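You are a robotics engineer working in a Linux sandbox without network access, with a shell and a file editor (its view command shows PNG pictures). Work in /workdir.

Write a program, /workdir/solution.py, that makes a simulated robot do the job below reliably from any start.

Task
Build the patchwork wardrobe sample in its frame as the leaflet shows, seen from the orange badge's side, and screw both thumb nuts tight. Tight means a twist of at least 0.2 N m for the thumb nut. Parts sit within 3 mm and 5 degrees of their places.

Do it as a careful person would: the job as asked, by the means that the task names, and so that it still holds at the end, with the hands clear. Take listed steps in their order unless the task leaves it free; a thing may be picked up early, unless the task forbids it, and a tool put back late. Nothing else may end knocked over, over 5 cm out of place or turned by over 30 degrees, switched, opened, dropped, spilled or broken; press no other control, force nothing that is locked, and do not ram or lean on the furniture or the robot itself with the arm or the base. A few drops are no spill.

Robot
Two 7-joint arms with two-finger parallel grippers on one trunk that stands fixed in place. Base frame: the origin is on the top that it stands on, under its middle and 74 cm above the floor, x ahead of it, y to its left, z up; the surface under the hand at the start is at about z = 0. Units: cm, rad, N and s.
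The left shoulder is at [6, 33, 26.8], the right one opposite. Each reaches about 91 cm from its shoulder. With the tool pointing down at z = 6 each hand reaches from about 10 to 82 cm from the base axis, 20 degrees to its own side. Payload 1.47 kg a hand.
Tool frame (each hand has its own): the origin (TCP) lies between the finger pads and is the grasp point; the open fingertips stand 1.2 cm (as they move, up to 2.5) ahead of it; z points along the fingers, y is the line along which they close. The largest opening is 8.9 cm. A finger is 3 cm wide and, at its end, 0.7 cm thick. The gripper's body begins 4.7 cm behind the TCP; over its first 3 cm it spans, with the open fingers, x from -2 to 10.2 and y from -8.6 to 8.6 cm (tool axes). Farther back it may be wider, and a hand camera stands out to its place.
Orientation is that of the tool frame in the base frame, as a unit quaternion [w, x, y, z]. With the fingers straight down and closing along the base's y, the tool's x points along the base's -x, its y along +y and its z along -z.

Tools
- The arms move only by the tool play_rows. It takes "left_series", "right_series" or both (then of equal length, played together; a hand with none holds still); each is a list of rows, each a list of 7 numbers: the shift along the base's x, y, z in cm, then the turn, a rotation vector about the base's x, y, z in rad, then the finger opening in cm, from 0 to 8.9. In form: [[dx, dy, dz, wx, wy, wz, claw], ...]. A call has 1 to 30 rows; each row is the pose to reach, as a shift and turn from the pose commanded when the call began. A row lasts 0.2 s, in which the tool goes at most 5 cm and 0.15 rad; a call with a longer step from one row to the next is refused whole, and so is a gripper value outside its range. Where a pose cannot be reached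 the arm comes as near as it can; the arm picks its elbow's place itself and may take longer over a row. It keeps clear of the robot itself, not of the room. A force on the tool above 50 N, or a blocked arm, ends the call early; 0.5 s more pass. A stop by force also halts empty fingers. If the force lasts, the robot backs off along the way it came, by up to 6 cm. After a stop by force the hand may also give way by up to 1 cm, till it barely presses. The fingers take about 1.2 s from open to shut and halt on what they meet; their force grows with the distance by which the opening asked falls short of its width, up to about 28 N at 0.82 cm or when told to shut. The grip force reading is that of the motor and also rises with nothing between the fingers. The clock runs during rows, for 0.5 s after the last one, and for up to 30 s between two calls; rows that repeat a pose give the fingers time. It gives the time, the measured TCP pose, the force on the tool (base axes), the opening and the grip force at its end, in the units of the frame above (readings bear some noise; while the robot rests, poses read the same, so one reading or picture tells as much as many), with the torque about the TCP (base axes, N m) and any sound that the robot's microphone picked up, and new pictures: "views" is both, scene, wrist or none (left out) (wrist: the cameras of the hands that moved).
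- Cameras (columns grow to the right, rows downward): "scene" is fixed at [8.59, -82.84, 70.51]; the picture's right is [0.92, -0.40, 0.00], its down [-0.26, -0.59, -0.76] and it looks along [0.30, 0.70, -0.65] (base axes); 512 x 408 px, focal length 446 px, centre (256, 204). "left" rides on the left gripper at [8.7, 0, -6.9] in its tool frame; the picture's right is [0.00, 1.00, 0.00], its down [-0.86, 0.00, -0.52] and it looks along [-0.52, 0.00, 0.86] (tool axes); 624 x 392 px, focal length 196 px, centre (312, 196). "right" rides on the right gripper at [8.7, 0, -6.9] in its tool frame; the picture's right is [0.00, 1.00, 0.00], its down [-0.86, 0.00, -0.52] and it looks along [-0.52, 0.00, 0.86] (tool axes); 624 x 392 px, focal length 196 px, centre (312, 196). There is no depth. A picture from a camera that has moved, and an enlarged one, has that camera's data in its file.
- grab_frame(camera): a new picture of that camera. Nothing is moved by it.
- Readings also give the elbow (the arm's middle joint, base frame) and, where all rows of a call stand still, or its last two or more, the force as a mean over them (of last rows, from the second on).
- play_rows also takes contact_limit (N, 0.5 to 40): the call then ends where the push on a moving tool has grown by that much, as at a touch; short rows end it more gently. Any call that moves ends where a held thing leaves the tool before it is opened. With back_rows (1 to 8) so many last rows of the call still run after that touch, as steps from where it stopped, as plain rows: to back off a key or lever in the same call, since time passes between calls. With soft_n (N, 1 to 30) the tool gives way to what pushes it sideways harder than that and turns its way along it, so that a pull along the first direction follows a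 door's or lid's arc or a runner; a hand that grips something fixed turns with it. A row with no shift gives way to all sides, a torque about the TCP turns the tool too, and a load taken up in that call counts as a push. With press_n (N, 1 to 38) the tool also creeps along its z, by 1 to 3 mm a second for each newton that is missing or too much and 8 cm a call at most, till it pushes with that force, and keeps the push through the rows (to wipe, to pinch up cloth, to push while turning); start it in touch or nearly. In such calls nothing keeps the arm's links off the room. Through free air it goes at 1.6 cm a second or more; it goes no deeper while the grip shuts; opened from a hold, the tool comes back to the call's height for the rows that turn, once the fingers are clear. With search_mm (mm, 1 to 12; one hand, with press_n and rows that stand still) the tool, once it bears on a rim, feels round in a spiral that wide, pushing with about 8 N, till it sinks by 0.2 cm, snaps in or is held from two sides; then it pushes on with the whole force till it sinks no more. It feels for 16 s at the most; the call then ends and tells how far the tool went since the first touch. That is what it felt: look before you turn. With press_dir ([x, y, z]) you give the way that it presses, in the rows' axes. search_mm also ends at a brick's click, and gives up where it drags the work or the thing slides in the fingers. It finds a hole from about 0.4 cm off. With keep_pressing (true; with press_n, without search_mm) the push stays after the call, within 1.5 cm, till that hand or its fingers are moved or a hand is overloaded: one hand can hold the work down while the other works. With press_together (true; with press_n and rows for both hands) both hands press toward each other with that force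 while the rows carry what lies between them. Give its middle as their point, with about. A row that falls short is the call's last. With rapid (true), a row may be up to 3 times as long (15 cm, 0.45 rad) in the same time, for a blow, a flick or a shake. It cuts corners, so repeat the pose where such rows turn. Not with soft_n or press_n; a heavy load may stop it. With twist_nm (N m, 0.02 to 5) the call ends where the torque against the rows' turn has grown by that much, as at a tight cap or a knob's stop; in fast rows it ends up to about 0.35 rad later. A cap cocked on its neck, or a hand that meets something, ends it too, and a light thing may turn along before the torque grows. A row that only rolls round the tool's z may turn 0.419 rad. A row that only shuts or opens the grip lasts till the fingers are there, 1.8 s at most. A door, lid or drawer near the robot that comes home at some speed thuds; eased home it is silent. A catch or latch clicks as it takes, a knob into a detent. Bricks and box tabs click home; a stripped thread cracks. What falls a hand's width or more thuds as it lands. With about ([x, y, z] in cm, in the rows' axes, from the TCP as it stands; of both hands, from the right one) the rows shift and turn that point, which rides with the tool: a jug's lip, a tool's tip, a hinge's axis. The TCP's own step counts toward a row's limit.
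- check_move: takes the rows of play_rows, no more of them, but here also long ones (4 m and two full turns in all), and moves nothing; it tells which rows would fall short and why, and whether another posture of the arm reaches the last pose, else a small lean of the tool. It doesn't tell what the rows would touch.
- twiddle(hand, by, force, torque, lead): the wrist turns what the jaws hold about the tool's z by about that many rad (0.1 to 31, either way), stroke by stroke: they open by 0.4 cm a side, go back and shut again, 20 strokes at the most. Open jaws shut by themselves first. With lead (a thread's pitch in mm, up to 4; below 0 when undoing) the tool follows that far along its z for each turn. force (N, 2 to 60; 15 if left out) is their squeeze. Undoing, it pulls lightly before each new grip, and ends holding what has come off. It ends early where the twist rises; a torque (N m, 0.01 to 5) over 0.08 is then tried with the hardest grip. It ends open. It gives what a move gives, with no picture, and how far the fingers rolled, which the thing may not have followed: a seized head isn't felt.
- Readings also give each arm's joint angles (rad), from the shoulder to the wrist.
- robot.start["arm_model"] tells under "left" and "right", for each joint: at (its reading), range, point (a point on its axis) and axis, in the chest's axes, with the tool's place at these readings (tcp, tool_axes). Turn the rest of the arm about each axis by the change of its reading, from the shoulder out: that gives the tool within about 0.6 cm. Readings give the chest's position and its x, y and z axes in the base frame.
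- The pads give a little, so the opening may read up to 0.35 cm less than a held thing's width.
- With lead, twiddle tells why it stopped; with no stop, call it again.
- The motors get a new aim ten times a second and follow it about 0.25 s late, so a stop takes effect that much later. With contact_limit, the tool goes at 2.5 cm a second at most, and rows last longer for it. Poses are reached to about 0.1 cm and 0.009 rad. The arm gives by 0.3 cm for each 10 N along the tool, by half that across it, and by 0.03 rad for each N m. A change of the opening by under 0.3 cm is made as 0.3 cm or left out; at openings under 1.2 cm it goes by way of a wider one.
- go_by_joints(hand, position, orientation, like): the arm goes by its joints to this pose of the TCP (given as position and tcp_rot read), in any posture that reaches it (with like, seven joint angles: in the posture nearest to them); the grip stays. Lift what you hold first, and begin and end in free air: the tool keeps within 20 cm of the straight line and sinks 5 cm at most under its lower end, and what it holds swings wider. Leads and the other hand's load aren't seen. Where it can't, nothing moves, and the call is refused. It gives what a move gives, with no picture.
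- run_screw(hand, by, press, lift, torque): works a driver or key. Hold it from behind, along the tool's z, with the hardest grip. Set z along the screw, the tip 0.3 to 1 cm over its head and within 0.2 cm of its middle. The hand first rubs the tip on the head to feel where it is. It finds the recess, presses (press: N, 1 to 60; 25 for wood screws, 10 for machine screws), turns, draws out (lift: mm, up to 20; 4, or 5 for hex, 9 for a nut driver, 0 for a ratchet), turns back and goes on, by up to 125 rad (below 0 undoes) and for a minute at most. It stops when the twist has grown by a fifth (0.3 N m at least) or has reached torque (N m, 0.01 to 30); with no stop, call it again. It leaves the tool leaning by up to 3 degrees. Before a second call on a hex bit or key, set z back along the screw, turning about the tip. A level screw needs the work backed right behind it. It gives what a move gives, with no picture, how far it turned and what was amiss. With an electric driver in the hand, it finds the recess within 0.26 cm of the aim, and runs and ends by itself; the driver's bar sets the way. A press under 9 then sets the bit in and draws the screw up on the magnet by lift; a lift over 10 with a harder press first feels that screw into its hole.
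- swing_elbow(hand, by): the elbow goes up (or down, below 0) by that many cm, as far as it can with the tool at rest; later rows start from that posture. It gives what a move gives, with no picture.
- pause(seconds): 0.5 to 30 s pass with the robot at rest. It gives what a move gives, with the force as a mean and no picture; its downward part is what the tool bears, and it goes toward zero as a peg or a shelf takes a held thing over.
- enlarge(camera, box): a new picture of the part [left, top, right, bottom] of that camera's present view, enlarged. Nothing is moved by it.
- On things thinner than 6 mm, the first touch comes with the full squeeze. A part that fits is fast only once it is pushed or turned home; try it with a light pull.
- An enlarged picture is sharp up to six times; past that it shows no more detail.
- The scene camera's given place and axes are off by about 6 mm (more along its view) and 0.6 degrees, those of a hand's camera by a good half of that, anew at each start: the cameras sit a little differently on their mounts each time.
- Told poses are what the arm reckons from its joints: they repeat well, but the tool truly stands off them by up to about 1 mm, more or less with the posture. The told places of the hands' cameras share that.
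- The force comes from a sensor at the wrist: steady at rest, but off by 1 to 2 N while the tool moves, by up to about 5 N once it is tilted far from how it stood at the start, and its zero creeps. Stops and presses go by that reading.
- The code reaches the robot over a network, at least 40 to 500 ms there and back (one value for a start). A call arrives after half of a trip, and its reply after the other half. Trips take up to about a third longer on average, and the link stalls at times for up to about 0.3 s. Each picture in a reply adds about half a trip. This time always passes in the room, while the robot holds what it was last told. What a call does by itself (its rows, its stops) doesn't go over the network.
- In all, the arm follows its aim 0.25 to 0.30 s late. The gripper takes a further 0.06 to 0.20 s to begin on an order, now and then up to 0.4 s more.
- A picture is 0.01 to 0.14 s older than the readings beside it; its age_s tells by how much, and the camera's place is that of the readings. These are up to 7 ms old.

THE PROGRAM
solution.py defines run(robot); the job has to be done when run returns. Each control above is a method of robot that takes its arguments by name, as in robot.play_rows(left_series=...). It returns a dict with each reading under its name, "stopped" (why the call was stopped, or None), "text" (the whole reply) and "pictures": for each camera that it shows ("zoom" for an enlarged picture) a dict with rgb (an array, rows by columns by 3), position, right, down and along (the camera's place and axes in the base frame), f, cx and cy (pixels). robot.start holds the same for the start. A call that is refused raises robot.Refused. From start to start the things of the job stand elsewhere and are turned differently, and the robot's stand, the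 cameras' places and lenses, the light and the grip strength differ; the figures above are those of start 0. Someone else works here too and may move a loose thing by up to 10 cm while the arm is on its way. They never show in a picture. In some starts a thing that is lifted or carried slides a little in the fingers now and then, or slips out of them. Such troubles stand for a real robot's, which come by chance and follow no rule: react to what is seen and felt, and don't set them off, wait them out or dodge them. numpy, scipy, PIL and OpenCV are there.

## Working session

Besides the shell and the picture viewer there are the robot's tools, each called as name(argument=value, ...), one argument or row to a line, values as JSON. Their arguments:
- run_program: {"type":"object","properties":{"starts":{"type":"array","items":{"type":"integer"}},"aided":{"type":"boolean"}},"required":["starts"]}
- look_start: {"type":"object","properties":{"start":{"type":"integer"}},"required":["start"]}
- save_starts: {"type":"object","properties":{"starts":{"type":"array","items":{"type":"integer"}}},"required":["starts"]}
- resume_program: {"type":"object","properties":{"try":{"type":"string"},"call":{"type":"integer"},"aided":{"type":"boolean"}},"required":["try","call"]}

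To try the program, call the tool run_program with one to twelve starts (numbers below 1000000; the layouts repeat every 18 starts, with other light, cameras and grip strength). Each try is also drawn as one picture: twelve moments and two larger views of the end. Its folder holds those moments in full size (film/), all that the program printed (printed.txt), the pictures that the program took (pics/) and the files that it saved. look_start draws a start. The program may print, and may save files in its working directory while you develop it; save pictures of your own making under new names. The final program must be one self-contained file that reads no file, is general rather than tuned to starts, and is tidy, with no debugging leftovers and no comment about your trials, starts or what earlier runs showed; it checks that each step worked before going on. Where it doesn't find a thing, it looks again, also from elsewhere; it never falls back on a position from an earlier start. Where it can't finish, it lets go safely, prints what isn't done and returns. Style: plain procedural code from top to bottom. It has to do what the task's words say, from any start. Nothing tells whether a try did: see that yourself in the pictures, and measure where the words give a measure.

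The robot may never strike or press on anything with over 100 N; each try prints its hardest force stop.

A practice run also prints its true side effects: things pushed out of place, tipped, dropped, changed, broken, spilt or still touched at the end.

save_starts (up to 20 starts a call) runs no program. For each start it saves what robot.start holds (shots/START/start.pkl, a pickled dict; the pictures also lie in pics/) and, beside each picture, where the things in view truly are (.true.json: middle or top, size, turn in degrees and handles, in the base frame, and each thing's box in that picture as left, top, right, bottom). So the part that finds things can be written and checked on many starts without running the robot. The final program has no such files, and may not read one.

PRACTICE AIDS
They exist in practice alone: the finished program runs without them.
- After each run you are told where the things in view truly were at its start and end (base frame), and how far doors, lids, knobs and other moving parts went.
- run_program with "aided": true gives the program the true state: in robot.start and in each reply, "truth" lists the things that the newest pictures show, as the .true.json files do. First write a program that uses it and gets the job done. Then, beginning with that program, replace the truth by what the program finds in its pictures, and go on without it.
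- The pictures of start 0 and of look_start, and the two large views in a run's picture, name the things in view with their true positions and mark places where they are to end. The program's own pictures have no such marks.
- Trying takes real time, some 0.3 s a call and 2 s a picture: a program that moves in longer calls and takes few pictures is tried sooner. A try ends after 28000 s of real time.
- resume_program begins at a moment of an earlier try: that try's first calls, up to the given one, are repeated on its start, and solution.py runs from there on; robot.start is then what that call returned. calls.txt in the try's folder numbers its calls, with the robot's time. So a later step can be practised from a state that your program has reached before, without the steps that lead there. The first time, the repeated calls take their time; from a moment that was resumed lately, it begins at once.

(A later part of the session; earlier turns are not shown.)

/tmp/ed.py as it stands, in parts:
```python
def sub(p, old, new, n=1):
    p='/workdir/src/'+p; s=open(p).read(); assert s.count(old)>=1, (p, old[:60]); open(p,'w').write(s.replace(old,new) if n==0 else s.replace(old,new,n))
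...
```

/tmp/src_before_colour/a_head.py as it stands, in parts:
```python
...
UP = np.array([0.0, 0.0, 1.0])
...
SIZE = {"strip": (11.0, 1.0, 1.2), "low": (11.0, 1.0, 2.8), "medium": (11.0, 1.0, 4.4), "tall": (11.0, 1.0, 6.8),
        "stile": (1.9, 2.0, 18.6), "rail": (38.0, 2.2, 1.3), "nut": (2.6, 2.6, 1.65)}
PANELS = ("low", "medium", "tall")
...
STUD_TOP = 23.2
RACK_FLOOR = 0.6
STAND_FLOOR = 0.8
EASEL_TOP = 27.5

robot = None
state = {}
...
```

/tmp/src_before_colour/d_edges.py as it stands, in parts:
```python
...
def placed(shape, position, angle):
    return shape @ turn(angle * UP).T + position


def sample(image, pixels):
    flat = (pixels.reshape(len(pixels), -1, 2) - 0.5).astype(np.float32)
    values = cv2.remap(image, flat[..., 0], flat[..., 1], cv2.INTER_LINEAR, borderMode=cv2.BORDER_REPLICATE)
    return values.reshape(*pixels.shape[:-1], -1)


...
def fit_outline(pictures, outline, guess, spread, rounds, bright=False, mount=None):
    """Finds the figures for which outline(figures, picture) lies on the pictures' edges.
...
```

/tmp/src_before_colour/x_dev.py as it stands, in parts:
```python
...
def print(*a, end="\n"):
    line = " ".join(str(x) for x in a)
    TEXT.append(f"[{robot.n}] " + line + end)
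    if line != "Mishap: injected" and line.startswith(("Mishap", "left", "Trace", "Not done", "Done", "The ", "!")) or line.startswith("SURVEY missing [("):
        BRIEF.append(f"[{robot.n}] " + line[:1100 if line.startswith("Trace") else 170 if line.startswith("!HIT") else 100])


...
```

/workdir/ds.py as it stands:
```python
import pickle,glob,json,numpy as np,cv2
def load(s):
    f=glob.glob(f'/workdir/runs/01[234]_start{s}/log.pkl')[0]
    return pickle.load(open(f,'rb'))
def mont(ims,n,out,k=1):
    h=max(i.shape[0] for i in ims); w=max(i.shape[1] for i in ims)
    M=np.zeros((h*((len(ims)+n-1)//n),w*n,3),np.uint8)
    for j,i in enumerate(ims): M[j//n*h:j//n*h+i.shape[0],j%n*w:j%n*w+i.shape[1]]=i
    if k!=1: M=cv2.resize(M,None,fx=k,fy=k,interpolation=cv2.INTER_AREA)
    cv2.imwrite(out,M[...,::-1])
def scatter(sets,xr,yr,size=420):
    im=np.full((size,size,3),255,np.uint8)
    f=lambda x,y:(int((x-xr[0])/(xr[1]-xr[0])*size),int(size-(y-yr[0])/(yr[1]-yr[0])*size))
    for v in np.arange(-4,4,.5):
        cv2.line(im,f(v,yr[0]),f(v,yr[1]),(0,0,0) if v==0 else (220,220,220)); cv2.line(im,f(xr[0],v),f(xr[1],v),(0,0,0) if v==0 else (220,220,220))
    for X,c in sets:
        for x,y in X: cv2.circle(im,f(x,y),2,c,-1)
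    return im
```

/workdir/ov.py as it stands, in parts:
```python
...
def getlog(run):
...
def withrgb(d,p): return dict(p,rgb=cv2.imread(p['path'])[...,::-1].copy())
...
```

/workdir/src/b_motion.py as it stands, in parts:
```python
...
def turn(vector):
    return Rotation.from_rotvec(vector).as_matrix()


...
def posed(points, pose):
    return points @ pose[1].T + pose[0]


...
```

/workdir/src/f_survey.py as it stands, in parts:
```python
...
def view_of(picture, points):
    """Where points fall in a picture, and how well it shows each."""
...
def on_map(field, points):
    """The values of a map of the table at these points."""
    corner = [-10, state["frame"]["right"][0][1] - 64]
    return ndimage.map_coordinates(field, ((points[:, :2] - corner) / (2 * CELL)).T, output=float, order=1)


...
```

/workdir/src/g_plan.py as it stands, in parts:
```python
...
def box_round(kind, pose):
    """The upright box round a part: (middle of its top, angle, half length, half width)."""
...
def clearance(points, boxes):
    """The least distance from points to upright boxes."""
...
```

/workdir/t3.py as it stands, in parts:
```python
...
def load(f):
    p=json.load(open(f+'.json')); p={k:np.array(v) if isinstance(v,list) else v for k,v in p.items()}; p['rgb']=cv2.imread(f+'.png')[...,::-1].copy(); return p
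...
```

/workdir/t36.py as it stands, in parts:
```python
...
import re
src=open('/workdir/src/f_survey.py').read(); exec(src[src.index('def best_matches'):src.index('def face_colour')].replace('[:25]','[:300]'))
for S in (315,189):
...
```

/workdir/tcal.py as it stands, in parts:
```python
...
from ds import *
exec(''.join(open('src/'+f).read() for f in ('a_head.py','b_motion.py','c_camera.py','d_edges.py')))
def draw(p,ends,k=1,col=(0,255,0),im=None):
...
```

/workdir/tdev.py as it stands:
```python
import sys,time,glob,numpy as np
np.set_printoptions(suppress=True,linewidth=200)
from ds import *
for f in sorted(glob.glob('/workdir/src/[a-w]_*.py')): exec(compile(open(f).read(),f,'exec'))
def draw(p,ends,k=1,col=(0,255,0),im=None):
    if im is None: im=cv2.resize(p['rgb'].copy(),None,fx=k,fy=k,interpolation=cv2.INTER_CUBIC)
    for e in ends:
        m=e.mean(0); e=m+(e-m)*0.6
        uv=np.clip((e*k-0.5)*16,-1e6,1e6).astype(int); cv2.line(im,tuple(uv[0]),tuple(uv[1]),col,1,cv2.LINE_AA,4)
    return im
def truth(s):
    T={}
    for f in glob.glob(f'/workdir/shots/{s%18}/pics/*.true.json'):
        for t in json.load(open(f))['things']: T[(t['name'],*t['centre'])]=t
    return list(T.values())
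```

View /tmp/a1.png

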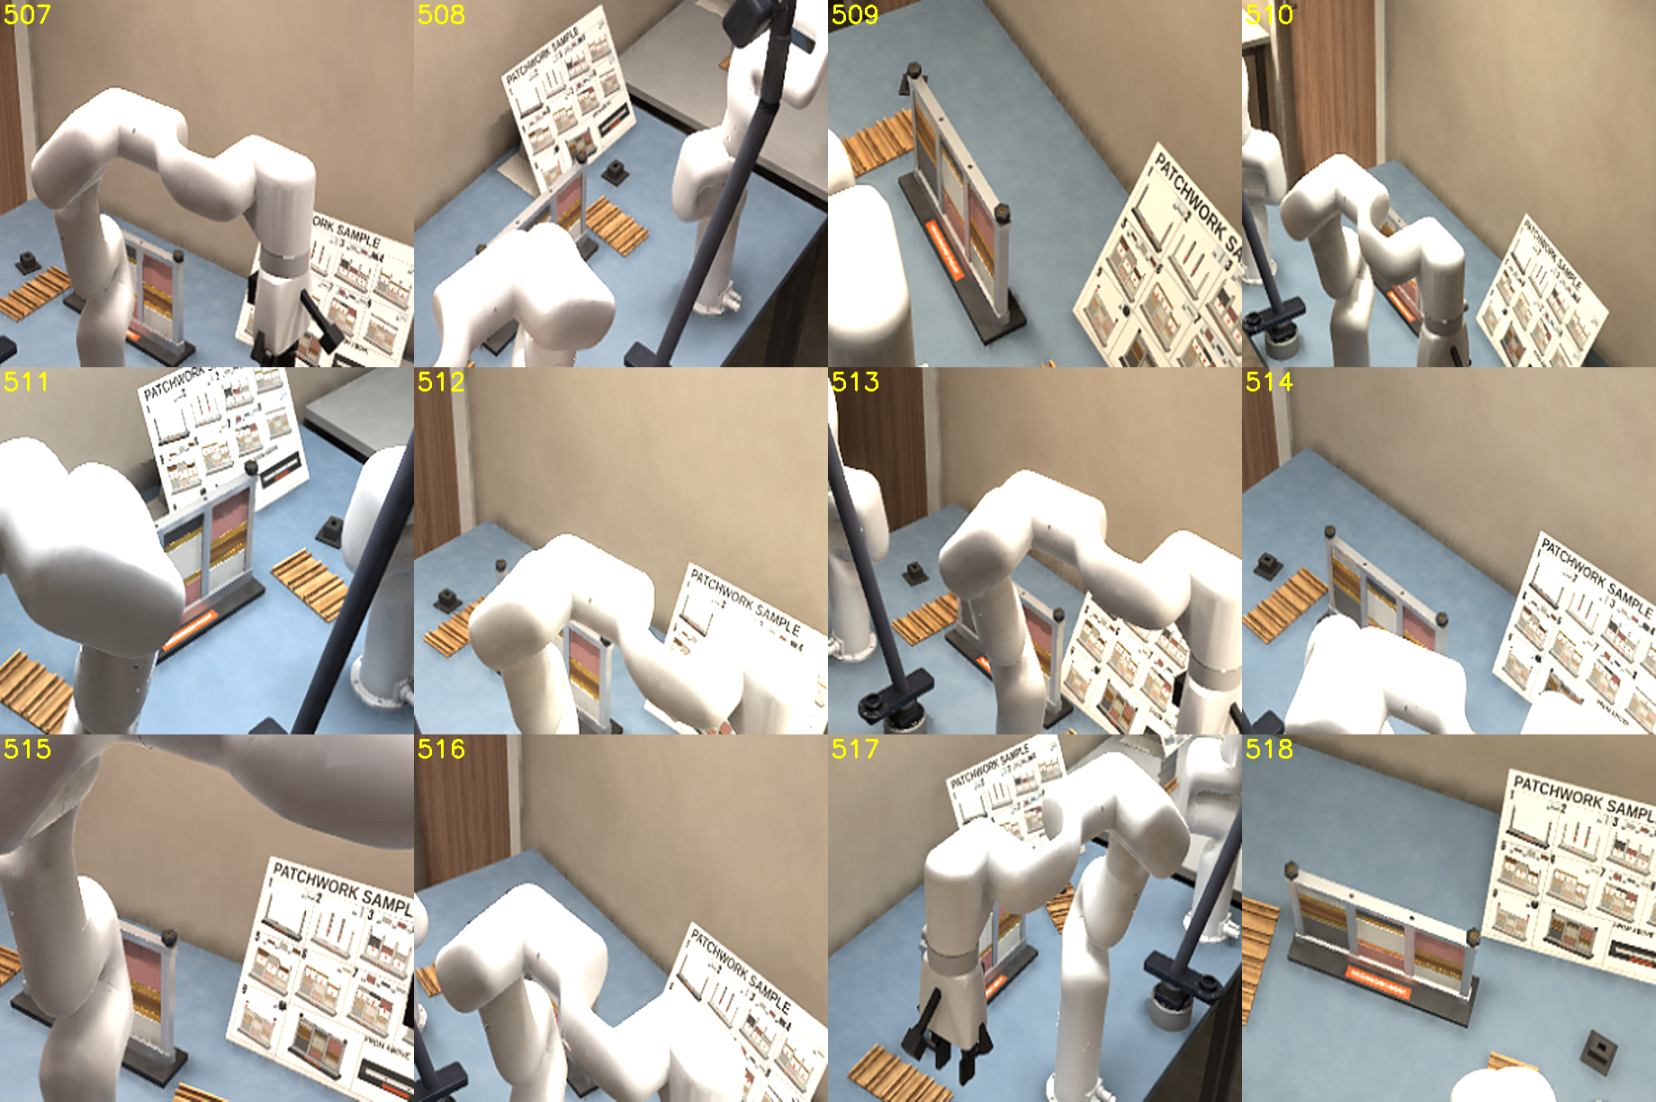

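View /tmp/a.png

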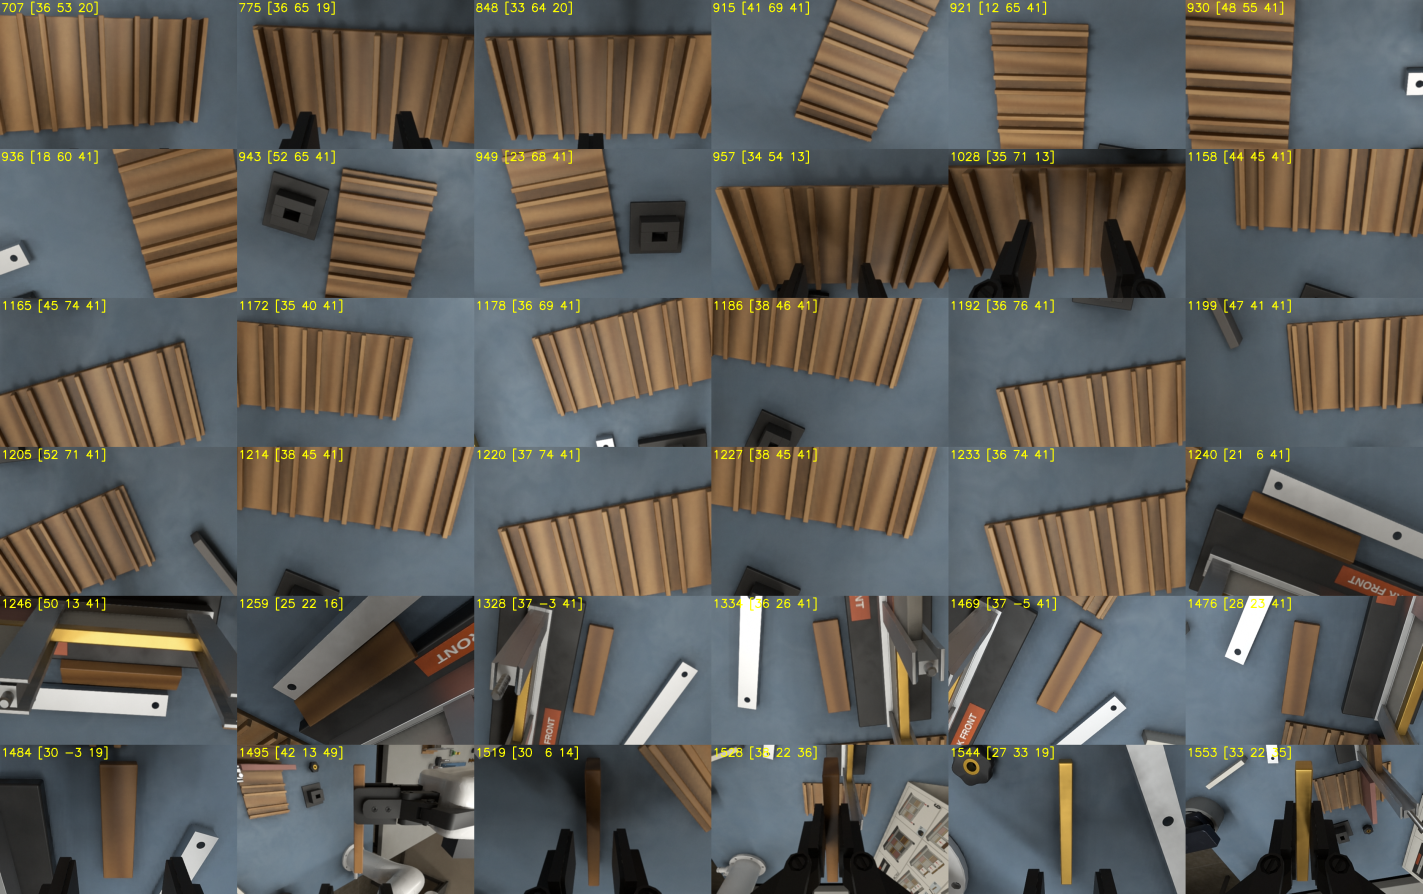

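```bash
cd /workdir; python3 - <<'E'
from tdev import *
import collections
for s in (0,13):
    T=truth(s); print(s,collections.Counter(t['name'] for t in T))
for s in range(18):
    T=[t for t in truth(s) if 'panel' in t['name'] and abs(t['centre'][2]-{'tall':4.0,'medi':2.8,'low ':2.0}[t['name'][:4]])<.1]
    print(s,[(t['name'][0],*np.round(t['centre'][:2]).astype(int).tolist()) for t in sorted(T,key=lambda t:(t['centre'][1]>np.mean([q['centre'][1] for q in T]),t['centre'][0]))])
E
cat runs/048_start517/pics/2371_zoom.json; ls runs/047_start377/pics | wc -l
```

```text
0 Counter({'trim strip': 5, 'tall panel': 3, 'medium panel': 3, 'low panel': 3, 'grooved stile': 2})
13 Counter({'trim strip': 6, 'medium panel': 3, 'low panel': 3, 'grooved stile': 2, 'tall panel': 2})
0 [('m', 30, -26), ('t', 35, -26), ('t', 40, -26), ('m', 34, 33), ('m', 38, 32), ('t', 43, 31)]
1 [('m', 21, -34), ('t', 26, -35), ('t', 31, -35), ('m', 24, 28), ('m', 29, 27), ('t', 34, 26)]
2 [('m', 30, -58), ('t', 40, -58), ('m', 35, 5), ('m', 40, 5), ('t', 45, 5)]
3 [('m', 22, -34), ('t', 27, -34), ('t', 31, -35), ('l', 25, 23), ('m', 34, 23), ('m', 39, 23), ('t', 44, 23)]
4 [('m', 35, -34), ('t', 45, -35), ('m', 35, 24), ('m', 39, 24), ('t', 44, 24)]
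5 [('m', 34, -49), ('t', 44, -49), ('m', 39, 16), ('m', 44, 16), ('t', 49, 16)]
6 [('m', 26, -35), ('t', 36, -34), ('l', 29, 21), ('l', 34, 22), ('m', 38, 23), ('m', 43, 24), ('t', 48, 25)]
7 [('m', 28, -41), ('t', 38, -41), ('l', 34, 17), ('m', 43, 20), ('m', 48, 21), ('t', 53, 22)]
8 [('m', 31, -28), ('t', 36, -27), ('t', 41, -26), ('l', 36, 39), ('m', 41, 39), ('m', 46, 39), ('t', 51, 40)]
9 [('m', 19, -30), ('t', 24, -30), ('t', 29, -30), ('m', 29, 28), ('m', 34, 28), ('t', 39, 28)]
10 [('m', 31, -36), ('t', 40, -34), ('m', 34, 29), ('m', 39, 30), ('t', 44, 30)]
11 [('m', 28, -35), ('t', 38, -34), ('m', 38, 26), ('m', 43, 26), ('t', 48, 26)]
12 [('m', 19, -22), ('t', 29, -19), ('m', 27, 42), ('m', 32, 42), ('t', 36, 41)]
13 [('m', 36, -4), ('t', 46, -4), ('m', 35, 54), ('m', 40, 54), ('t', 44, 54)]
14 [('m', 23, -32), ('t', 32, -32), ('m', 33, 28), ('m', 38, 29), ('t', 43, 29)]
15 [('m', 30, -14), ('t', 40, -14), ('m', 35, 44), ('m', 40, 44), ('t', 45, 45)]
16 [('m', 31, -60), ('t', 36, -59), ('t', 41, -58), ('m', 34, 3), ('m', 39, 3), ('t', 44, 3)]
17 [('l', 26, -18), ('m', 31, -19), ('t', 36, -20), ('t', 40, -20), ('m', 29, 40), ('m', 34, 39), ('t', 38, 39)]
{"position": [30.41, -5.06, 17.41], "right": [0.0123, 0.9999, 0.0096], "down": [0.7424, -0.0156, 0.6698], "along": [0.6699, -0.0011, -0.7425], "f": 1176.1, "cx": 300.0, "cy": 253.0, "age_s": 0.052}352
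```

```bash
cd /workdir; cat > t38.py <<'E'
# rack geometry
from ov import *
d,L=getlog('047_start366')
e=[e for e in L if e['tag']=='newly_filled'][-1]; state.update(e['state']); P=[withrgb(d,p) for p in e['pictures']]
first=[(k,c,p) for k,c,p in state['first parts'] if k in PANELS and abs(p[0][2]-SIZE[k][2]-.6)<.05]
for k,c,p in first: print(k,c,p[0].round(2),np.degrees(np.arctan2(p[1][1,0],p[1][0,0])).round(1))
ims=[]
for k,c,p in [f for f in first if f[0]=='medium' and f[2][0][1]<0][:1]+[f for f in first if f[0]=='medium' and f[2][0][1]>0][:1]:
  for z in (0.6,1.6):
    g=np.float32(np.meshgrid(np.arange(-8,8,.05),np.arange(-20,20,.05),[0],indexing='ij'))[...,0].transpose(1,2,0)
    pts=posed(g,(p[0]*[1,1,0]+z*UP,p[1])); tot=0;W=1e-3
    for q in P:
        px,w=view_of(q,pts); tot=tot+w[...,None]**2*sample(q['rgb'].astype(np.float32),px); W=W+w**2
    ims.append(np.uint8(np.clip(1.3*tot/W[...,None],0,255)))
mont(ims,2,'/tmp/a.png',1)
E
OMP_NUM_THREADS=1 python3 t38.py
```

```text
tall white [ 35.75 -34.51   7.4 ] 93.8
tall red [ 31.   -34.76   7.4 ] 93.8
medium white [38.5  22.99  5.  ] 104.2
medium red [43.25 23.99  5.  ] 104.2
tall dark [47.75 25.24  7.4 ] 104.2
medium brown [ 26.25 -35.01   5.  ] 93.8
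low brown [29.25 20.74  3.4 ] 104.2
low dark [34.   21.74  3.4 ] 104.2
```

View /tmp/a.png

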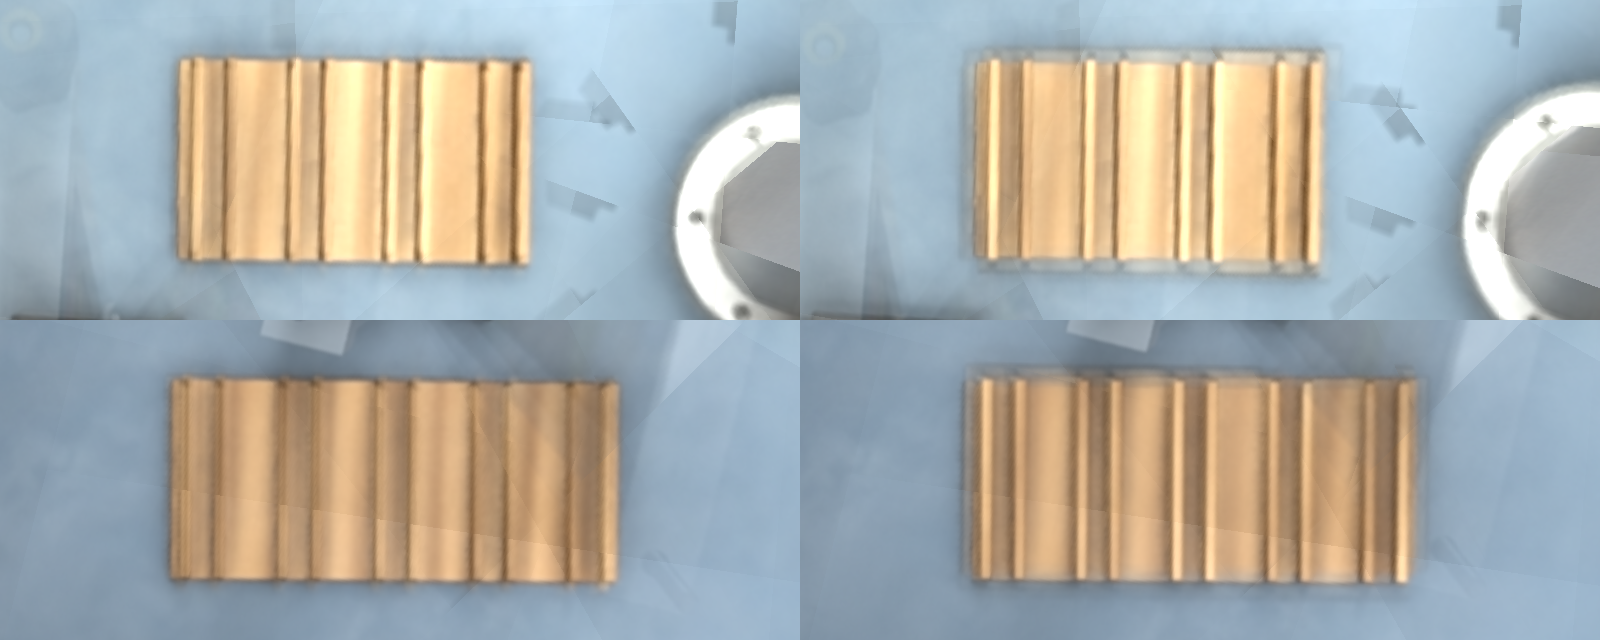

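```bash
cd /workdir; cat >> t38.py <<'E'
for (k,c,p),slots in (([f for f in first if f[1]=='brown' and f[0]=='medium'][0],(-2,-1,0,1)),([f for f in first if f[1]=='white' and f[0]=='medium'][0],(-2,-1,0,1,2))):
    ang=np.arctan2(p[1][1,0],p[1][0,0])
    def outline(f,q):
        ls=[[[x,4.8*n+s*w,f[3]],[x+1,4.8*n+s*w,f[3]]] for n in slots for s in (-1,1) for w in f[4:6] for x in np.arange(-4.5,4,1.)]
        return placed(np.array(ls),[*f[:2],0],f[2])
    views=[q for q in P if view_of(q,p[0][None]*[1,1,0])[1][0]>.3]
    for h in (1.4,1.8):
        print(len(views),*[np.round(v,3) for v in fit_outline(views,outline,[*p[0][:2],ang,h,.6,1.05],[.3,.3,.03,.4,.1,.1],[(.2,.15),(0,.12),(0,.12)])])
E
OMP_NUM_THREADS=1 python3 t38.py | tail -4; cat src/y_drill.py drill.sh; cat t31.py; cat t35.py
```

```text
5 [ 26.109 -35.018   1.625   1.445   0.626   1.051] 0.924
5 [ 26.109 -35.017   1.625   1.445   0.626   1.051] 0.925
10 [38.776 23.041  1.81   1.486  0.606  1.038] 0.825
10 [38.783 23.006  1.81   1.49   0.607  1.038] 0.829
# ---- DEV drill: injected drops
RNG, _as_rows, _play, _set_in, _pick_up, FIRED, ARMED, COUNT = None, as_rows, play, set_in, pick_up, [], [], Counter()
MODE = "MODE_X"
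LEAFLET, TIMES = {"stile": (LEAFLET[:1], 2), "rail": ([LEAFLET[6]], 4), "nut": ([LEAFLET[7][:1], LEAFLET[7][1:]], 4),
                  "bars": (LEAFLET[:5], 1), "big": ([LEAFLET[0], LEAFLET[6], LEAFLET[7]], 1)}[MODE][0] + [], \
                 {"stile": 2, "rail": 4, "nut": 4, "bars": 1, "big": 1}[MODE]
ALL = [s for steps in [[("stile", "metal", 1), ("stile", "metal", -1)],
           [("tall", "dark", 1), ("medium", "red", 0), ("medium", "white", -1)], STRIPS,
           [("medium", "brown", 1), ("tall", "white", 0), ("low", "brown", -1)], STRIPS,
           [("low", "white", 1), ("low", "dark", 0), ("tall", "red", -1)],
           [("rail", "metal", 0)], [("nut", "black", 1), ("nut", "black", -1)]] for s in steps]


def steps_left():
    left = list(ALL)
    for step in state["done"]:
        left.remove(step)
    return left


def _due(plan):
    return COUNT[len(state["done"])] < TIMES and not (MODE == "bars" and plan["step"][0] == "stile")


def as_rows(hand, poses):
    rows = _as_rows(hand, poses)
    if ARMED and "play" in [f.name for f in traceback.extract_stack()] and state["held"] and len(rows) > 4:
        ARMED.clear(); COUNT[len(state["done"])] += 1; state["tries"] = 0; state["failed"] = []; state["trying"] = None
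        k = int(RNG.integers(1, len(rows) - 2)); rows = rows[:k + 3]
        for row in rows[k:]: row[6] = state["held"]["width"] + 1.5
        FIRED.append(f"!INJECT {state['held']['part']['kind']} {poses[k][0].round()}")
    return rows


def play(hand, poses, **options):
    for first in range(0, len(poses), 30):
        stopped = _play(hand, poses[first:first + 30], **options)
        if FIRED: print(FIRED.pop()); raise Trouble("injected")
        if stopped: return stopped


def pick_up(plan):
    global RNG
    RNG = RNG or np.random.default_rng(int(robot.start["pictures"]["scene"]["rgb"].sum()))
    ARMED[:] = [1] * (plan["then"].__name__ == "set_in" and _due(plan) and RNG.random() < 0.3)
    _pick_up(plan)


def set_in(plan):
    if _due(plan):
        ARMED[:] = [1]
        carry(before_seat(plan, plan["seat"])[0])
    elif MODE in ("rail", "nut"):
        print("left: drill done"); raise SystemExit
    _set_in(plan)
#!/bin/bash
cd /workdir; sed "s/MODE_X/$1/" src/y_drill.py | cat src/x_dev.py - > /tmp/dev.py; ./build.sh /tmp/dev.py
# drag options at a logged step: t31.py RUN CALL
from tdev import *
d=glob.glob(f'/workdir/runs/{sys.argv[1]}*')[0]; L=pickle.load(open(d+'/log.pkl','rb')); S=[e for e in L if e['tag']=='step']
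print([e['call'] for e in S][-22:])
e=[e for e in S if e['call']>=int(sys.argv[2])][0]; state.update(e['state']); print(e['call'])
for part in [p for s in next_steps() for p in parts_for(s)]:
    print(part['kind'],part['rest'],corners_of(part['kind'],part['pose']).mean(0).round(2),part['pose'][1].round(2), state['frame'])
    boxes,pulls=obstacles(part),pulls_on(part); print([(round(float(c),1),p.round(1)[:2].tolist(),[q['kind'] for q in s]) for c,p,_,s in pulls])
    for hand,(cost,op,pose) in product(HANDS,presses_on(part)):
        c=cost_to_reach(hand,pose,op,boxes)
        if c<np.inf: print(hand,op,pose[0].round(1),pose[1][:,2].round(2),round(c,1),[round(float(cost_to_reach(hand,shifted(pose,p+o),op,obstacles(part,*s))),1) for _,p,o,s in pulls])
# find_parts on the survey dataset with extra gains
from t33 import *
from multiprocessing import Pool
D=dataset()
def job(a):
    i,gain=a; s,st,P,ref,wanted=D[i]; state.update(st); state['parts']=[]
    P=[dict(p,rgb=np.uint8(np.clip(p['rgb']*gain,0,255))) for p in P]
    map_table(P); parts=find_parts(P,wanted); out=[]
    ok=lambda p:any((k,c)==(p['kind'],p['colour']) and np.linalg.norm(q[0][:2]-p['pose'][0][:2])<1.2 for k,c,q in ref)
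    rest=lambda p:any((k,c)==(p['kind'],p['colour']) and np.linalg.norm(q[0][:2]-p['pose'][0][:2])<1.2 and abs(q[0][2]-p['pose'][0][2])<.2 for k,c,q in ref)
    bad=[(p['kind'],p['colour'],p['pose'][0].round().tolist(),round(float(p['score']),2),p['dev']) for p in parts if not ok(p)]
    false=[c for c in state['choices'] if 'pose' not in c and c['kind'] in PANELS and not any((k,n)==(c['kind'],c['colour']) and np.linalg.norm(q[0][:2]-c['position'][:2])<4 for k,n,q in ref)]
    f=max(false,key=lambda c:c['score']); w=min((p for p in parts if p['kind'] in PANELS),key=lambda p:p['score'])
    return f"{s} {gain} G {state['table']['right'][1]:.2f} {state['table']['left'][1]:.2f} n={len(parts)} weakest {w['score']:.2f} {w['kind']} {w['colour']} {w['dev']} best false {f['score']:.2f} {f['kind']} {f['colour']} rest wrong {sum(not rest(p) for p in parts)} {bad or ''} {list((Counter(wanted)-Counter((p['kind'],p['colour']) for p in parts)).elements()) or ''}"
jobs=[(i,g) for i,d in enumerate(D) for g in eval(sys.argv[1])]
cv2.setNumThreads(1)
with Pool(os.cpu_count()) as pool:
    for r in pool.imap(job,jobs): print(r)
```

```bash
cd /workdir; cp -r src src_048; cat t33.py | head -30; python3 - <<'E'
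from ed import *
sub('a_head.py','''RACK_FLOOR = 0.6
''','''RACK_FLOOR = 0.6
RIB_TOP = 1.4       # height of the ribs between which the panels stand in a rack
SLOT_PITCH = 4.8
''')
open('src/f_survey.py','a').write('')
s=open('src/f_survey.py').read()
s=s.rstrip('\n')+'''


def find_racks():
    """Notes boxes round the racks, which reach as far to both sides of their panels as the table is covered."""
    distances = np.arange(0, 6 * SLOT_PITCH, 0.4)
    others = [box_round(part["kind"], part["pose"]) for part in state["parts"] if part["rest"] != "rack"]
    for part in state["parts"]:
        position, (along, across, _) = part["pose"][0] * [1, 1, 0], part["pose"][1].T
        if part["rest"] == "rack" and clearance(position[None], state["racks"]) > 0:
            slots = []
            for side in (-1, 1):
                lines = [np.linspace(-4 * along, 4 * along, 9) + position + side * d * across for d in distances]
                ended = [on_map(state["bare"], line).mean() > 0.2 or clearance(line, others) < 1 for line in lines]
                slots.append(side * max((distances[np.argmax(ended)] - 0.6) // SLOT_PITCH, 0))
            if np.ptp(slots) > 1:
                top = position + SLOT_PITCH * np.mean(slots) * across + RIB_TOP * UP
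                state["racks"].append((top, np.arctan2(along[1], along[0]), 5.0, SLOT_PITCH * np.ptp(slots) / 2 + 1.4))


'''
open('src/f_survey.py','w').write(s)
E
tail -c 200 src_048/f_survey.py | od -c | tail -3
cat > t39.py <<'E'
# racks on all logged surveys
from ov import *
from multiprocessing import Pool
def job(d):
    L=pickle.load(open(d+'/log.pkl','rb')); S=[e for e in L if e['tag']=='step']
    if not S: return ''
    state.update(S[0]['state']); state['racks']=[]; find_racks()
    out=[]
    for top,a,h,w in state['racks']:
        loc=[((p['pose'][0]-top)@turn(a*UP))[:2] for p in state['parts'] if p['rest']=='rack' and clearance(p['pose'][0][None]*[1,1,0],[(top,a,h,w)])<0]
        out.append((top[:2].round().tolist(),round((2*w-2.8)/4.8+1,1),np.round(sorted(l[1]/4.8 for l in loc),1).tolist(),round(float(max(abs(l[0]) for l in loc)),2)))
    return f"{int(d.split('start')[1])%18} {d[-12:]} {sorted(out,key=lambda o:o[0][1])}"
ds=[d for d in sorted(glob.glob('/workdir/runs/0[34]*')) if os.path.exists(d+'/log.pkl') and d.split('/')[-1][:3] in ('034','039','040','047')]
with Pool(4) as pool: print('\n'.join(sorted(pool.map(job,ds),key=lambda s:int(s.split()[0]) if s else 0)))
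E
OMP_NUM_THREADS=1 python3 t39.py 2>&1 | sed 's/np.float64//g' | cut -c1-190
```

```text
# survey dataset: top and side colours of the panels, with true colours from the layout
from ov import *
import os
def dataset():
    if os.path.exists('/tmp/survey.pkl'): return pickle.load(open('/tmp/survey.pkl','rb'))
    ref={}
    for f in sorted(glob.glob('/workdir/runs/0[23]*/log.pkl')):
        s=int(f.split('start')[1].split('/')[0])
        if s%18 in ref: continue
        S=[e for e in pickle.load(open(f,'rb')) if isinstance(e,dict) and e.get('tag')=='step' and 'first parts' in e['state']]
        if S: ref[s%18]=S[0]['state']['first parts']
    D=[]
    for d in sorted(glob.glob('/workdir/runs/04[06]_*')):
        s=int(d.split('start')[1]); d,L=getlog(d.split('/')[-1]); e=[e for e in L if e['tag']=='find_parts'][0]
        D.append((s,e['state'],[withrgb(d,p) for p in e['pictures']],ref.get(s%18),e['args'][1]))
    pickle.dump(D,open('/tmp/survey.pkl','wb')); return D
if __name__=='__main__':
  rows=[]
  for s,st,P,ref,wanted in dataset():
    state.update(st)
    for k,c,pose in ref:
        if k not in PANELS: continue
        top=face_colour(P,posed(np.linspace([-4.4,0,0],[4.4,0,0],9),pose),state['table']); V=[]
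        for p in P:
            ray=(p['position']-pose[0])@pose[1]; side=np.sign(ray[1]); cos=abs(ray[1])/np.linalg.norm(ray)
            if cos>0.25:
                col,w=seen_from_above(p,posed(np.linspace([-4.4,.5*side,-1.0],[4.4,.5*side,-1.0],9),pose)[None]); V+=list(col[w>0.1]-state['table'][p['hand']])
        V=np.array(V)@np.float32([[1,0,0],[-1,1,1],[0,-1,0]]); rows.append((c,s,k,top,np.median(V,0),len(V)))
  for c in('white','dark','red','brown'):
    T=np.array([r[3] for r in rows if r[0]==c]); S=np.array([r[4] for r in rows if r[0]==c])
0000260       U   P   )  \n                   r   e   t   u   r   n    
0000300   p   a   r   t   s  \n  \n  \n
0000310
Traceback (most recent call last):
  File "/workdir/t39.py", line 13, in <module>
    ds=[d for d in sorted(glob.glob('/workdir/runs/0[34]*')) if os.path.exists(d+'/log.pkl') and d.split('/')[-1][:3] in ('034','039','040','047')]
                                                                ^^
NameError: name 'os' is not defined. Did you forget to import 'os'?
```

```bash
cd /workdir; sed -i 's/^from ov import \*/from ov import *\nimport os/' t39.py; OMP_NUM_THREADS=1 python3 t39.py 2>&1 | sed 's/np.float64//g' | cut -c1-190
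```

```text
0 034_start126 [([33.0, -26.0], (4.0), [-1.5, -0.5, 0.5], 0.2), ([34.0, 32.0], (5.0), [-2.0, -1.0, 0.0], 0.19)]
0 047_start360 [([33.0, -26.0], (4.0), [-1.5, -0.5, 0.5], 0.19), ([34.0, 32.0], (5.0), [-2.0, -1.0, 0.0], 0.19)]
1 034_start127 [([24.0, -34.0], (4.0), [-1.5, -0.5, 0.5], 0.11), ([24.0, 27.0], (5.0), [-2.0, -1.0, 0.0], 0.39)]
1 040_start181 [([21.0, -34.0], (3.0), [-1.0, 0.0], 0.05), ([24.0, 28.0], (5.0), [-2.0, -1.0, 0.0], 0.19)]
1 047_start181 [([23.0, -34.0], (4.0), [-1.5, -0.5, 0.5], 0.11), ([24.0, 28.0], (5.0), [-2.0, -1.0, 0.0], 0.19)]
2 039_start164 [([33.0, -58.0], (4.0), [-1.5, -0.5, 0.5], 0.14), ([35.0, 4.0], (5.0), [-2.0, -1.0, 0.0], 0.25)]
2 047_start344 [([33.0, -58.0], (4.0), [-1.5, -0.5, 0.5], 0.11), ([35.0, 4.0], (5.0), [-2.0, -1.0, 0.0], 0.25)]
3 039_start165 [([24.0, -34.0], (4.0), [-1.5, -0.5, 0.5], 0.36), ([34.0, 23.0], (5.0), [-2.0, -1.0, 0.0, 2.0], 0.2)]
3 040_start183 [([24.0, -35.0], (4.0), [-1.5, -0.5, 0.5], 0.16), ([34.0, 23.0], (5.0), [-2.0, -1.0, -0.0, 2.0], 0.29)]
4 034_start130 [([37.0, -34.0], (4.0), [-1.5, -0.5, 0.5], 0.05), ([34.0, 24.0], (5.0), [-2.0, -1.0, 0.0], 0.24)]
4 047_start364 [([37.0, -34.0], (4.0), [-1.5, -0.5, 0.5], 0.11), ([35.0, 24.0], (5.0), [-2.0, -1.0, 0.0], 0.12)]
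5 039_start167 [([37.0, -49.0], (4.0), [-1.5, -0.5, 0.5], 0.13), ([39.0, 15.0], (5.0), [-2.0, -1.0, 0.0], 0.38)]
6 034_start132 [([29.0, -35.0], (4.0), [-1.5, -0.5, 0.5], 0.14), ([38.0, 23.0], (5.0), [-2.0, -1.0, 0.0, 1.0, 2.0], 0.19)]
6 047_start366 [([29.0, -35.0], (4.0), [-1.5, -0.5, 0.5], 0.12), ([38.0, 23.0], (5.0), [-2.0, -1.0, 0.0, 1.0, 2.0], 0.19)]
7 034_start133 [([31.0, -41.0], (4.0), [-1.5, -0.5, 0.5], 0.12), ([43.0, 20.0], (5.0), [-2.0, -1.0, 0.0, 2.0], 0.28)]
8 039_start170 [([34.0, -28.0], (4.0), [-1.5, -0.5, 0.5], 0.32), ([41.0, 39.0], (5.0), [-2.0, -1.0, -0.0, 1.0], 0.14)]
8 047_start368 [([34.0, -28.0], (4.0), [-1.5, -0.5, 0.5], 0.03), ([41.0, 39.0], (5.0), [-2.0, -1.0, -0.0, 1.0], 0.12)]
9 034_start135 [([21.0, -30.0], (4.0), [-1.5, -0.5, 0.5], 0.13), ([29.0, 28.0], (5.0), [-2.0, -1.0, -0.0], 0.12)]
9 040_start189 [([21.0, -30.0], (4.0), [-1.5, -0.5, 0.5], 0.13), ([29.0, 28.0], (5.0), [-2.0, -1.0, -0.0], 0.13)]
9 047_start315 [([21.0, -30.0], (4.0), [-1.5, -0.5, 0.5], 0.13), ([29.0, 28.0], (5.0), [-2.0, -1.0, -0.0], 0.12)]
10 039_start172 [([33.0, -35.0], (4.0), [-1.5, -0.5, 0.5], 0.0), ([34.0, 29.0], (5.0), [-2.0, -1.0, -0.0], 0.15)]
10 047_start370 [([33.0, -35.0], (4.0), [-1.5, -0.5, 0.5], 0.0), ([34.0, 30.0], (5.0), [-2.0, -1.0, -0.0], 0.15)]
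11 039_start173 [([30.0, -35.0], (4.0), [-1.5, -0.5, 0.5], 0.0), ([38.0, 25.0], (5.0), [-2.0, -1.0, 0.0], 0.19)]
11 047_start371 [([31.0, -34.0], (4.0), [-1.5, -0.5, 0.5], 0.0), ([38.0, 26.0], (5.0), [-2.0, -1.0, 0.0], 0.11)]
12 039_start174 [([22.0, -21.0], (4.0), [-1.5, -0.5, 0.5], 0.16), ([27.0, 42.0], (5.0), [-2.0, -1.0, 0.0], 0.12)]
13 034_start139 [([38.0, -4.0], (4.0), [-1.5, -0.5, 0.5], 0.13), ([35.0, 54.0], (5.0), [-2.0, -1.0, 0.0], 0.17)]
13 047_start373 [([38.0, -4.0], (4.0), [-1.5, -0.5, 0.5], 0.12), ([35.0, 54.0], (5.0), [-2.0, -1.0, 0.0], 0.17)]
14 039_start176 [([25.0, -32.0], (4.0), [-1.5, -0.5, 0.5], 0.19), ([33.0, 29.0], (5.0), [-2.0, -1.0, 0.0], 0.12)]
14 040_start176 [([25.0, -32.0], (4.0), [-1.5, -0.5, 0.5], 0.1), ([33.0, 28.0], (5.0), [-2.0, -1.0, 0.0], 0.13)]
15 039_start177 [([33.0, -14.0], (4.0), [-1.5, -0.5, 0.5], 0.1), ([35.0, 44.0], (5.0), [-2.0, -1.0, 0.0], 0.15)]
15 047_start375 [([33.0, -14.0], (4.0), [-1.5, -0.5, 0.5], 0.1), ([35.0, 45.0], (5.0), [-2.0, -1.0, -0.0], 0.15)]
16 039_start178 [([34.0, -59.0], (4.0), [-1.5, -0.5, 0.5], 0.22), ([34.0, 3.0], (5.0), [-2.0, -1.0, 0.0], 0.12)]
17 034_start143 [([33.0, -19.0], (4.0), [-1.5, -0.5, 0.5, 1.5], 0.39), ([29.0, 40.0], (5.0), [-2.0, -1.0, -0.0], 0.05)]
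17 047_start377 [([33.0, -19.0], (4.0), [-1.5, -0.5, 0.5, 1.5], 0.57), ([29.0, 40.0], (5.0), [-2.0, -1.0, -0.0], 0.05)]
```

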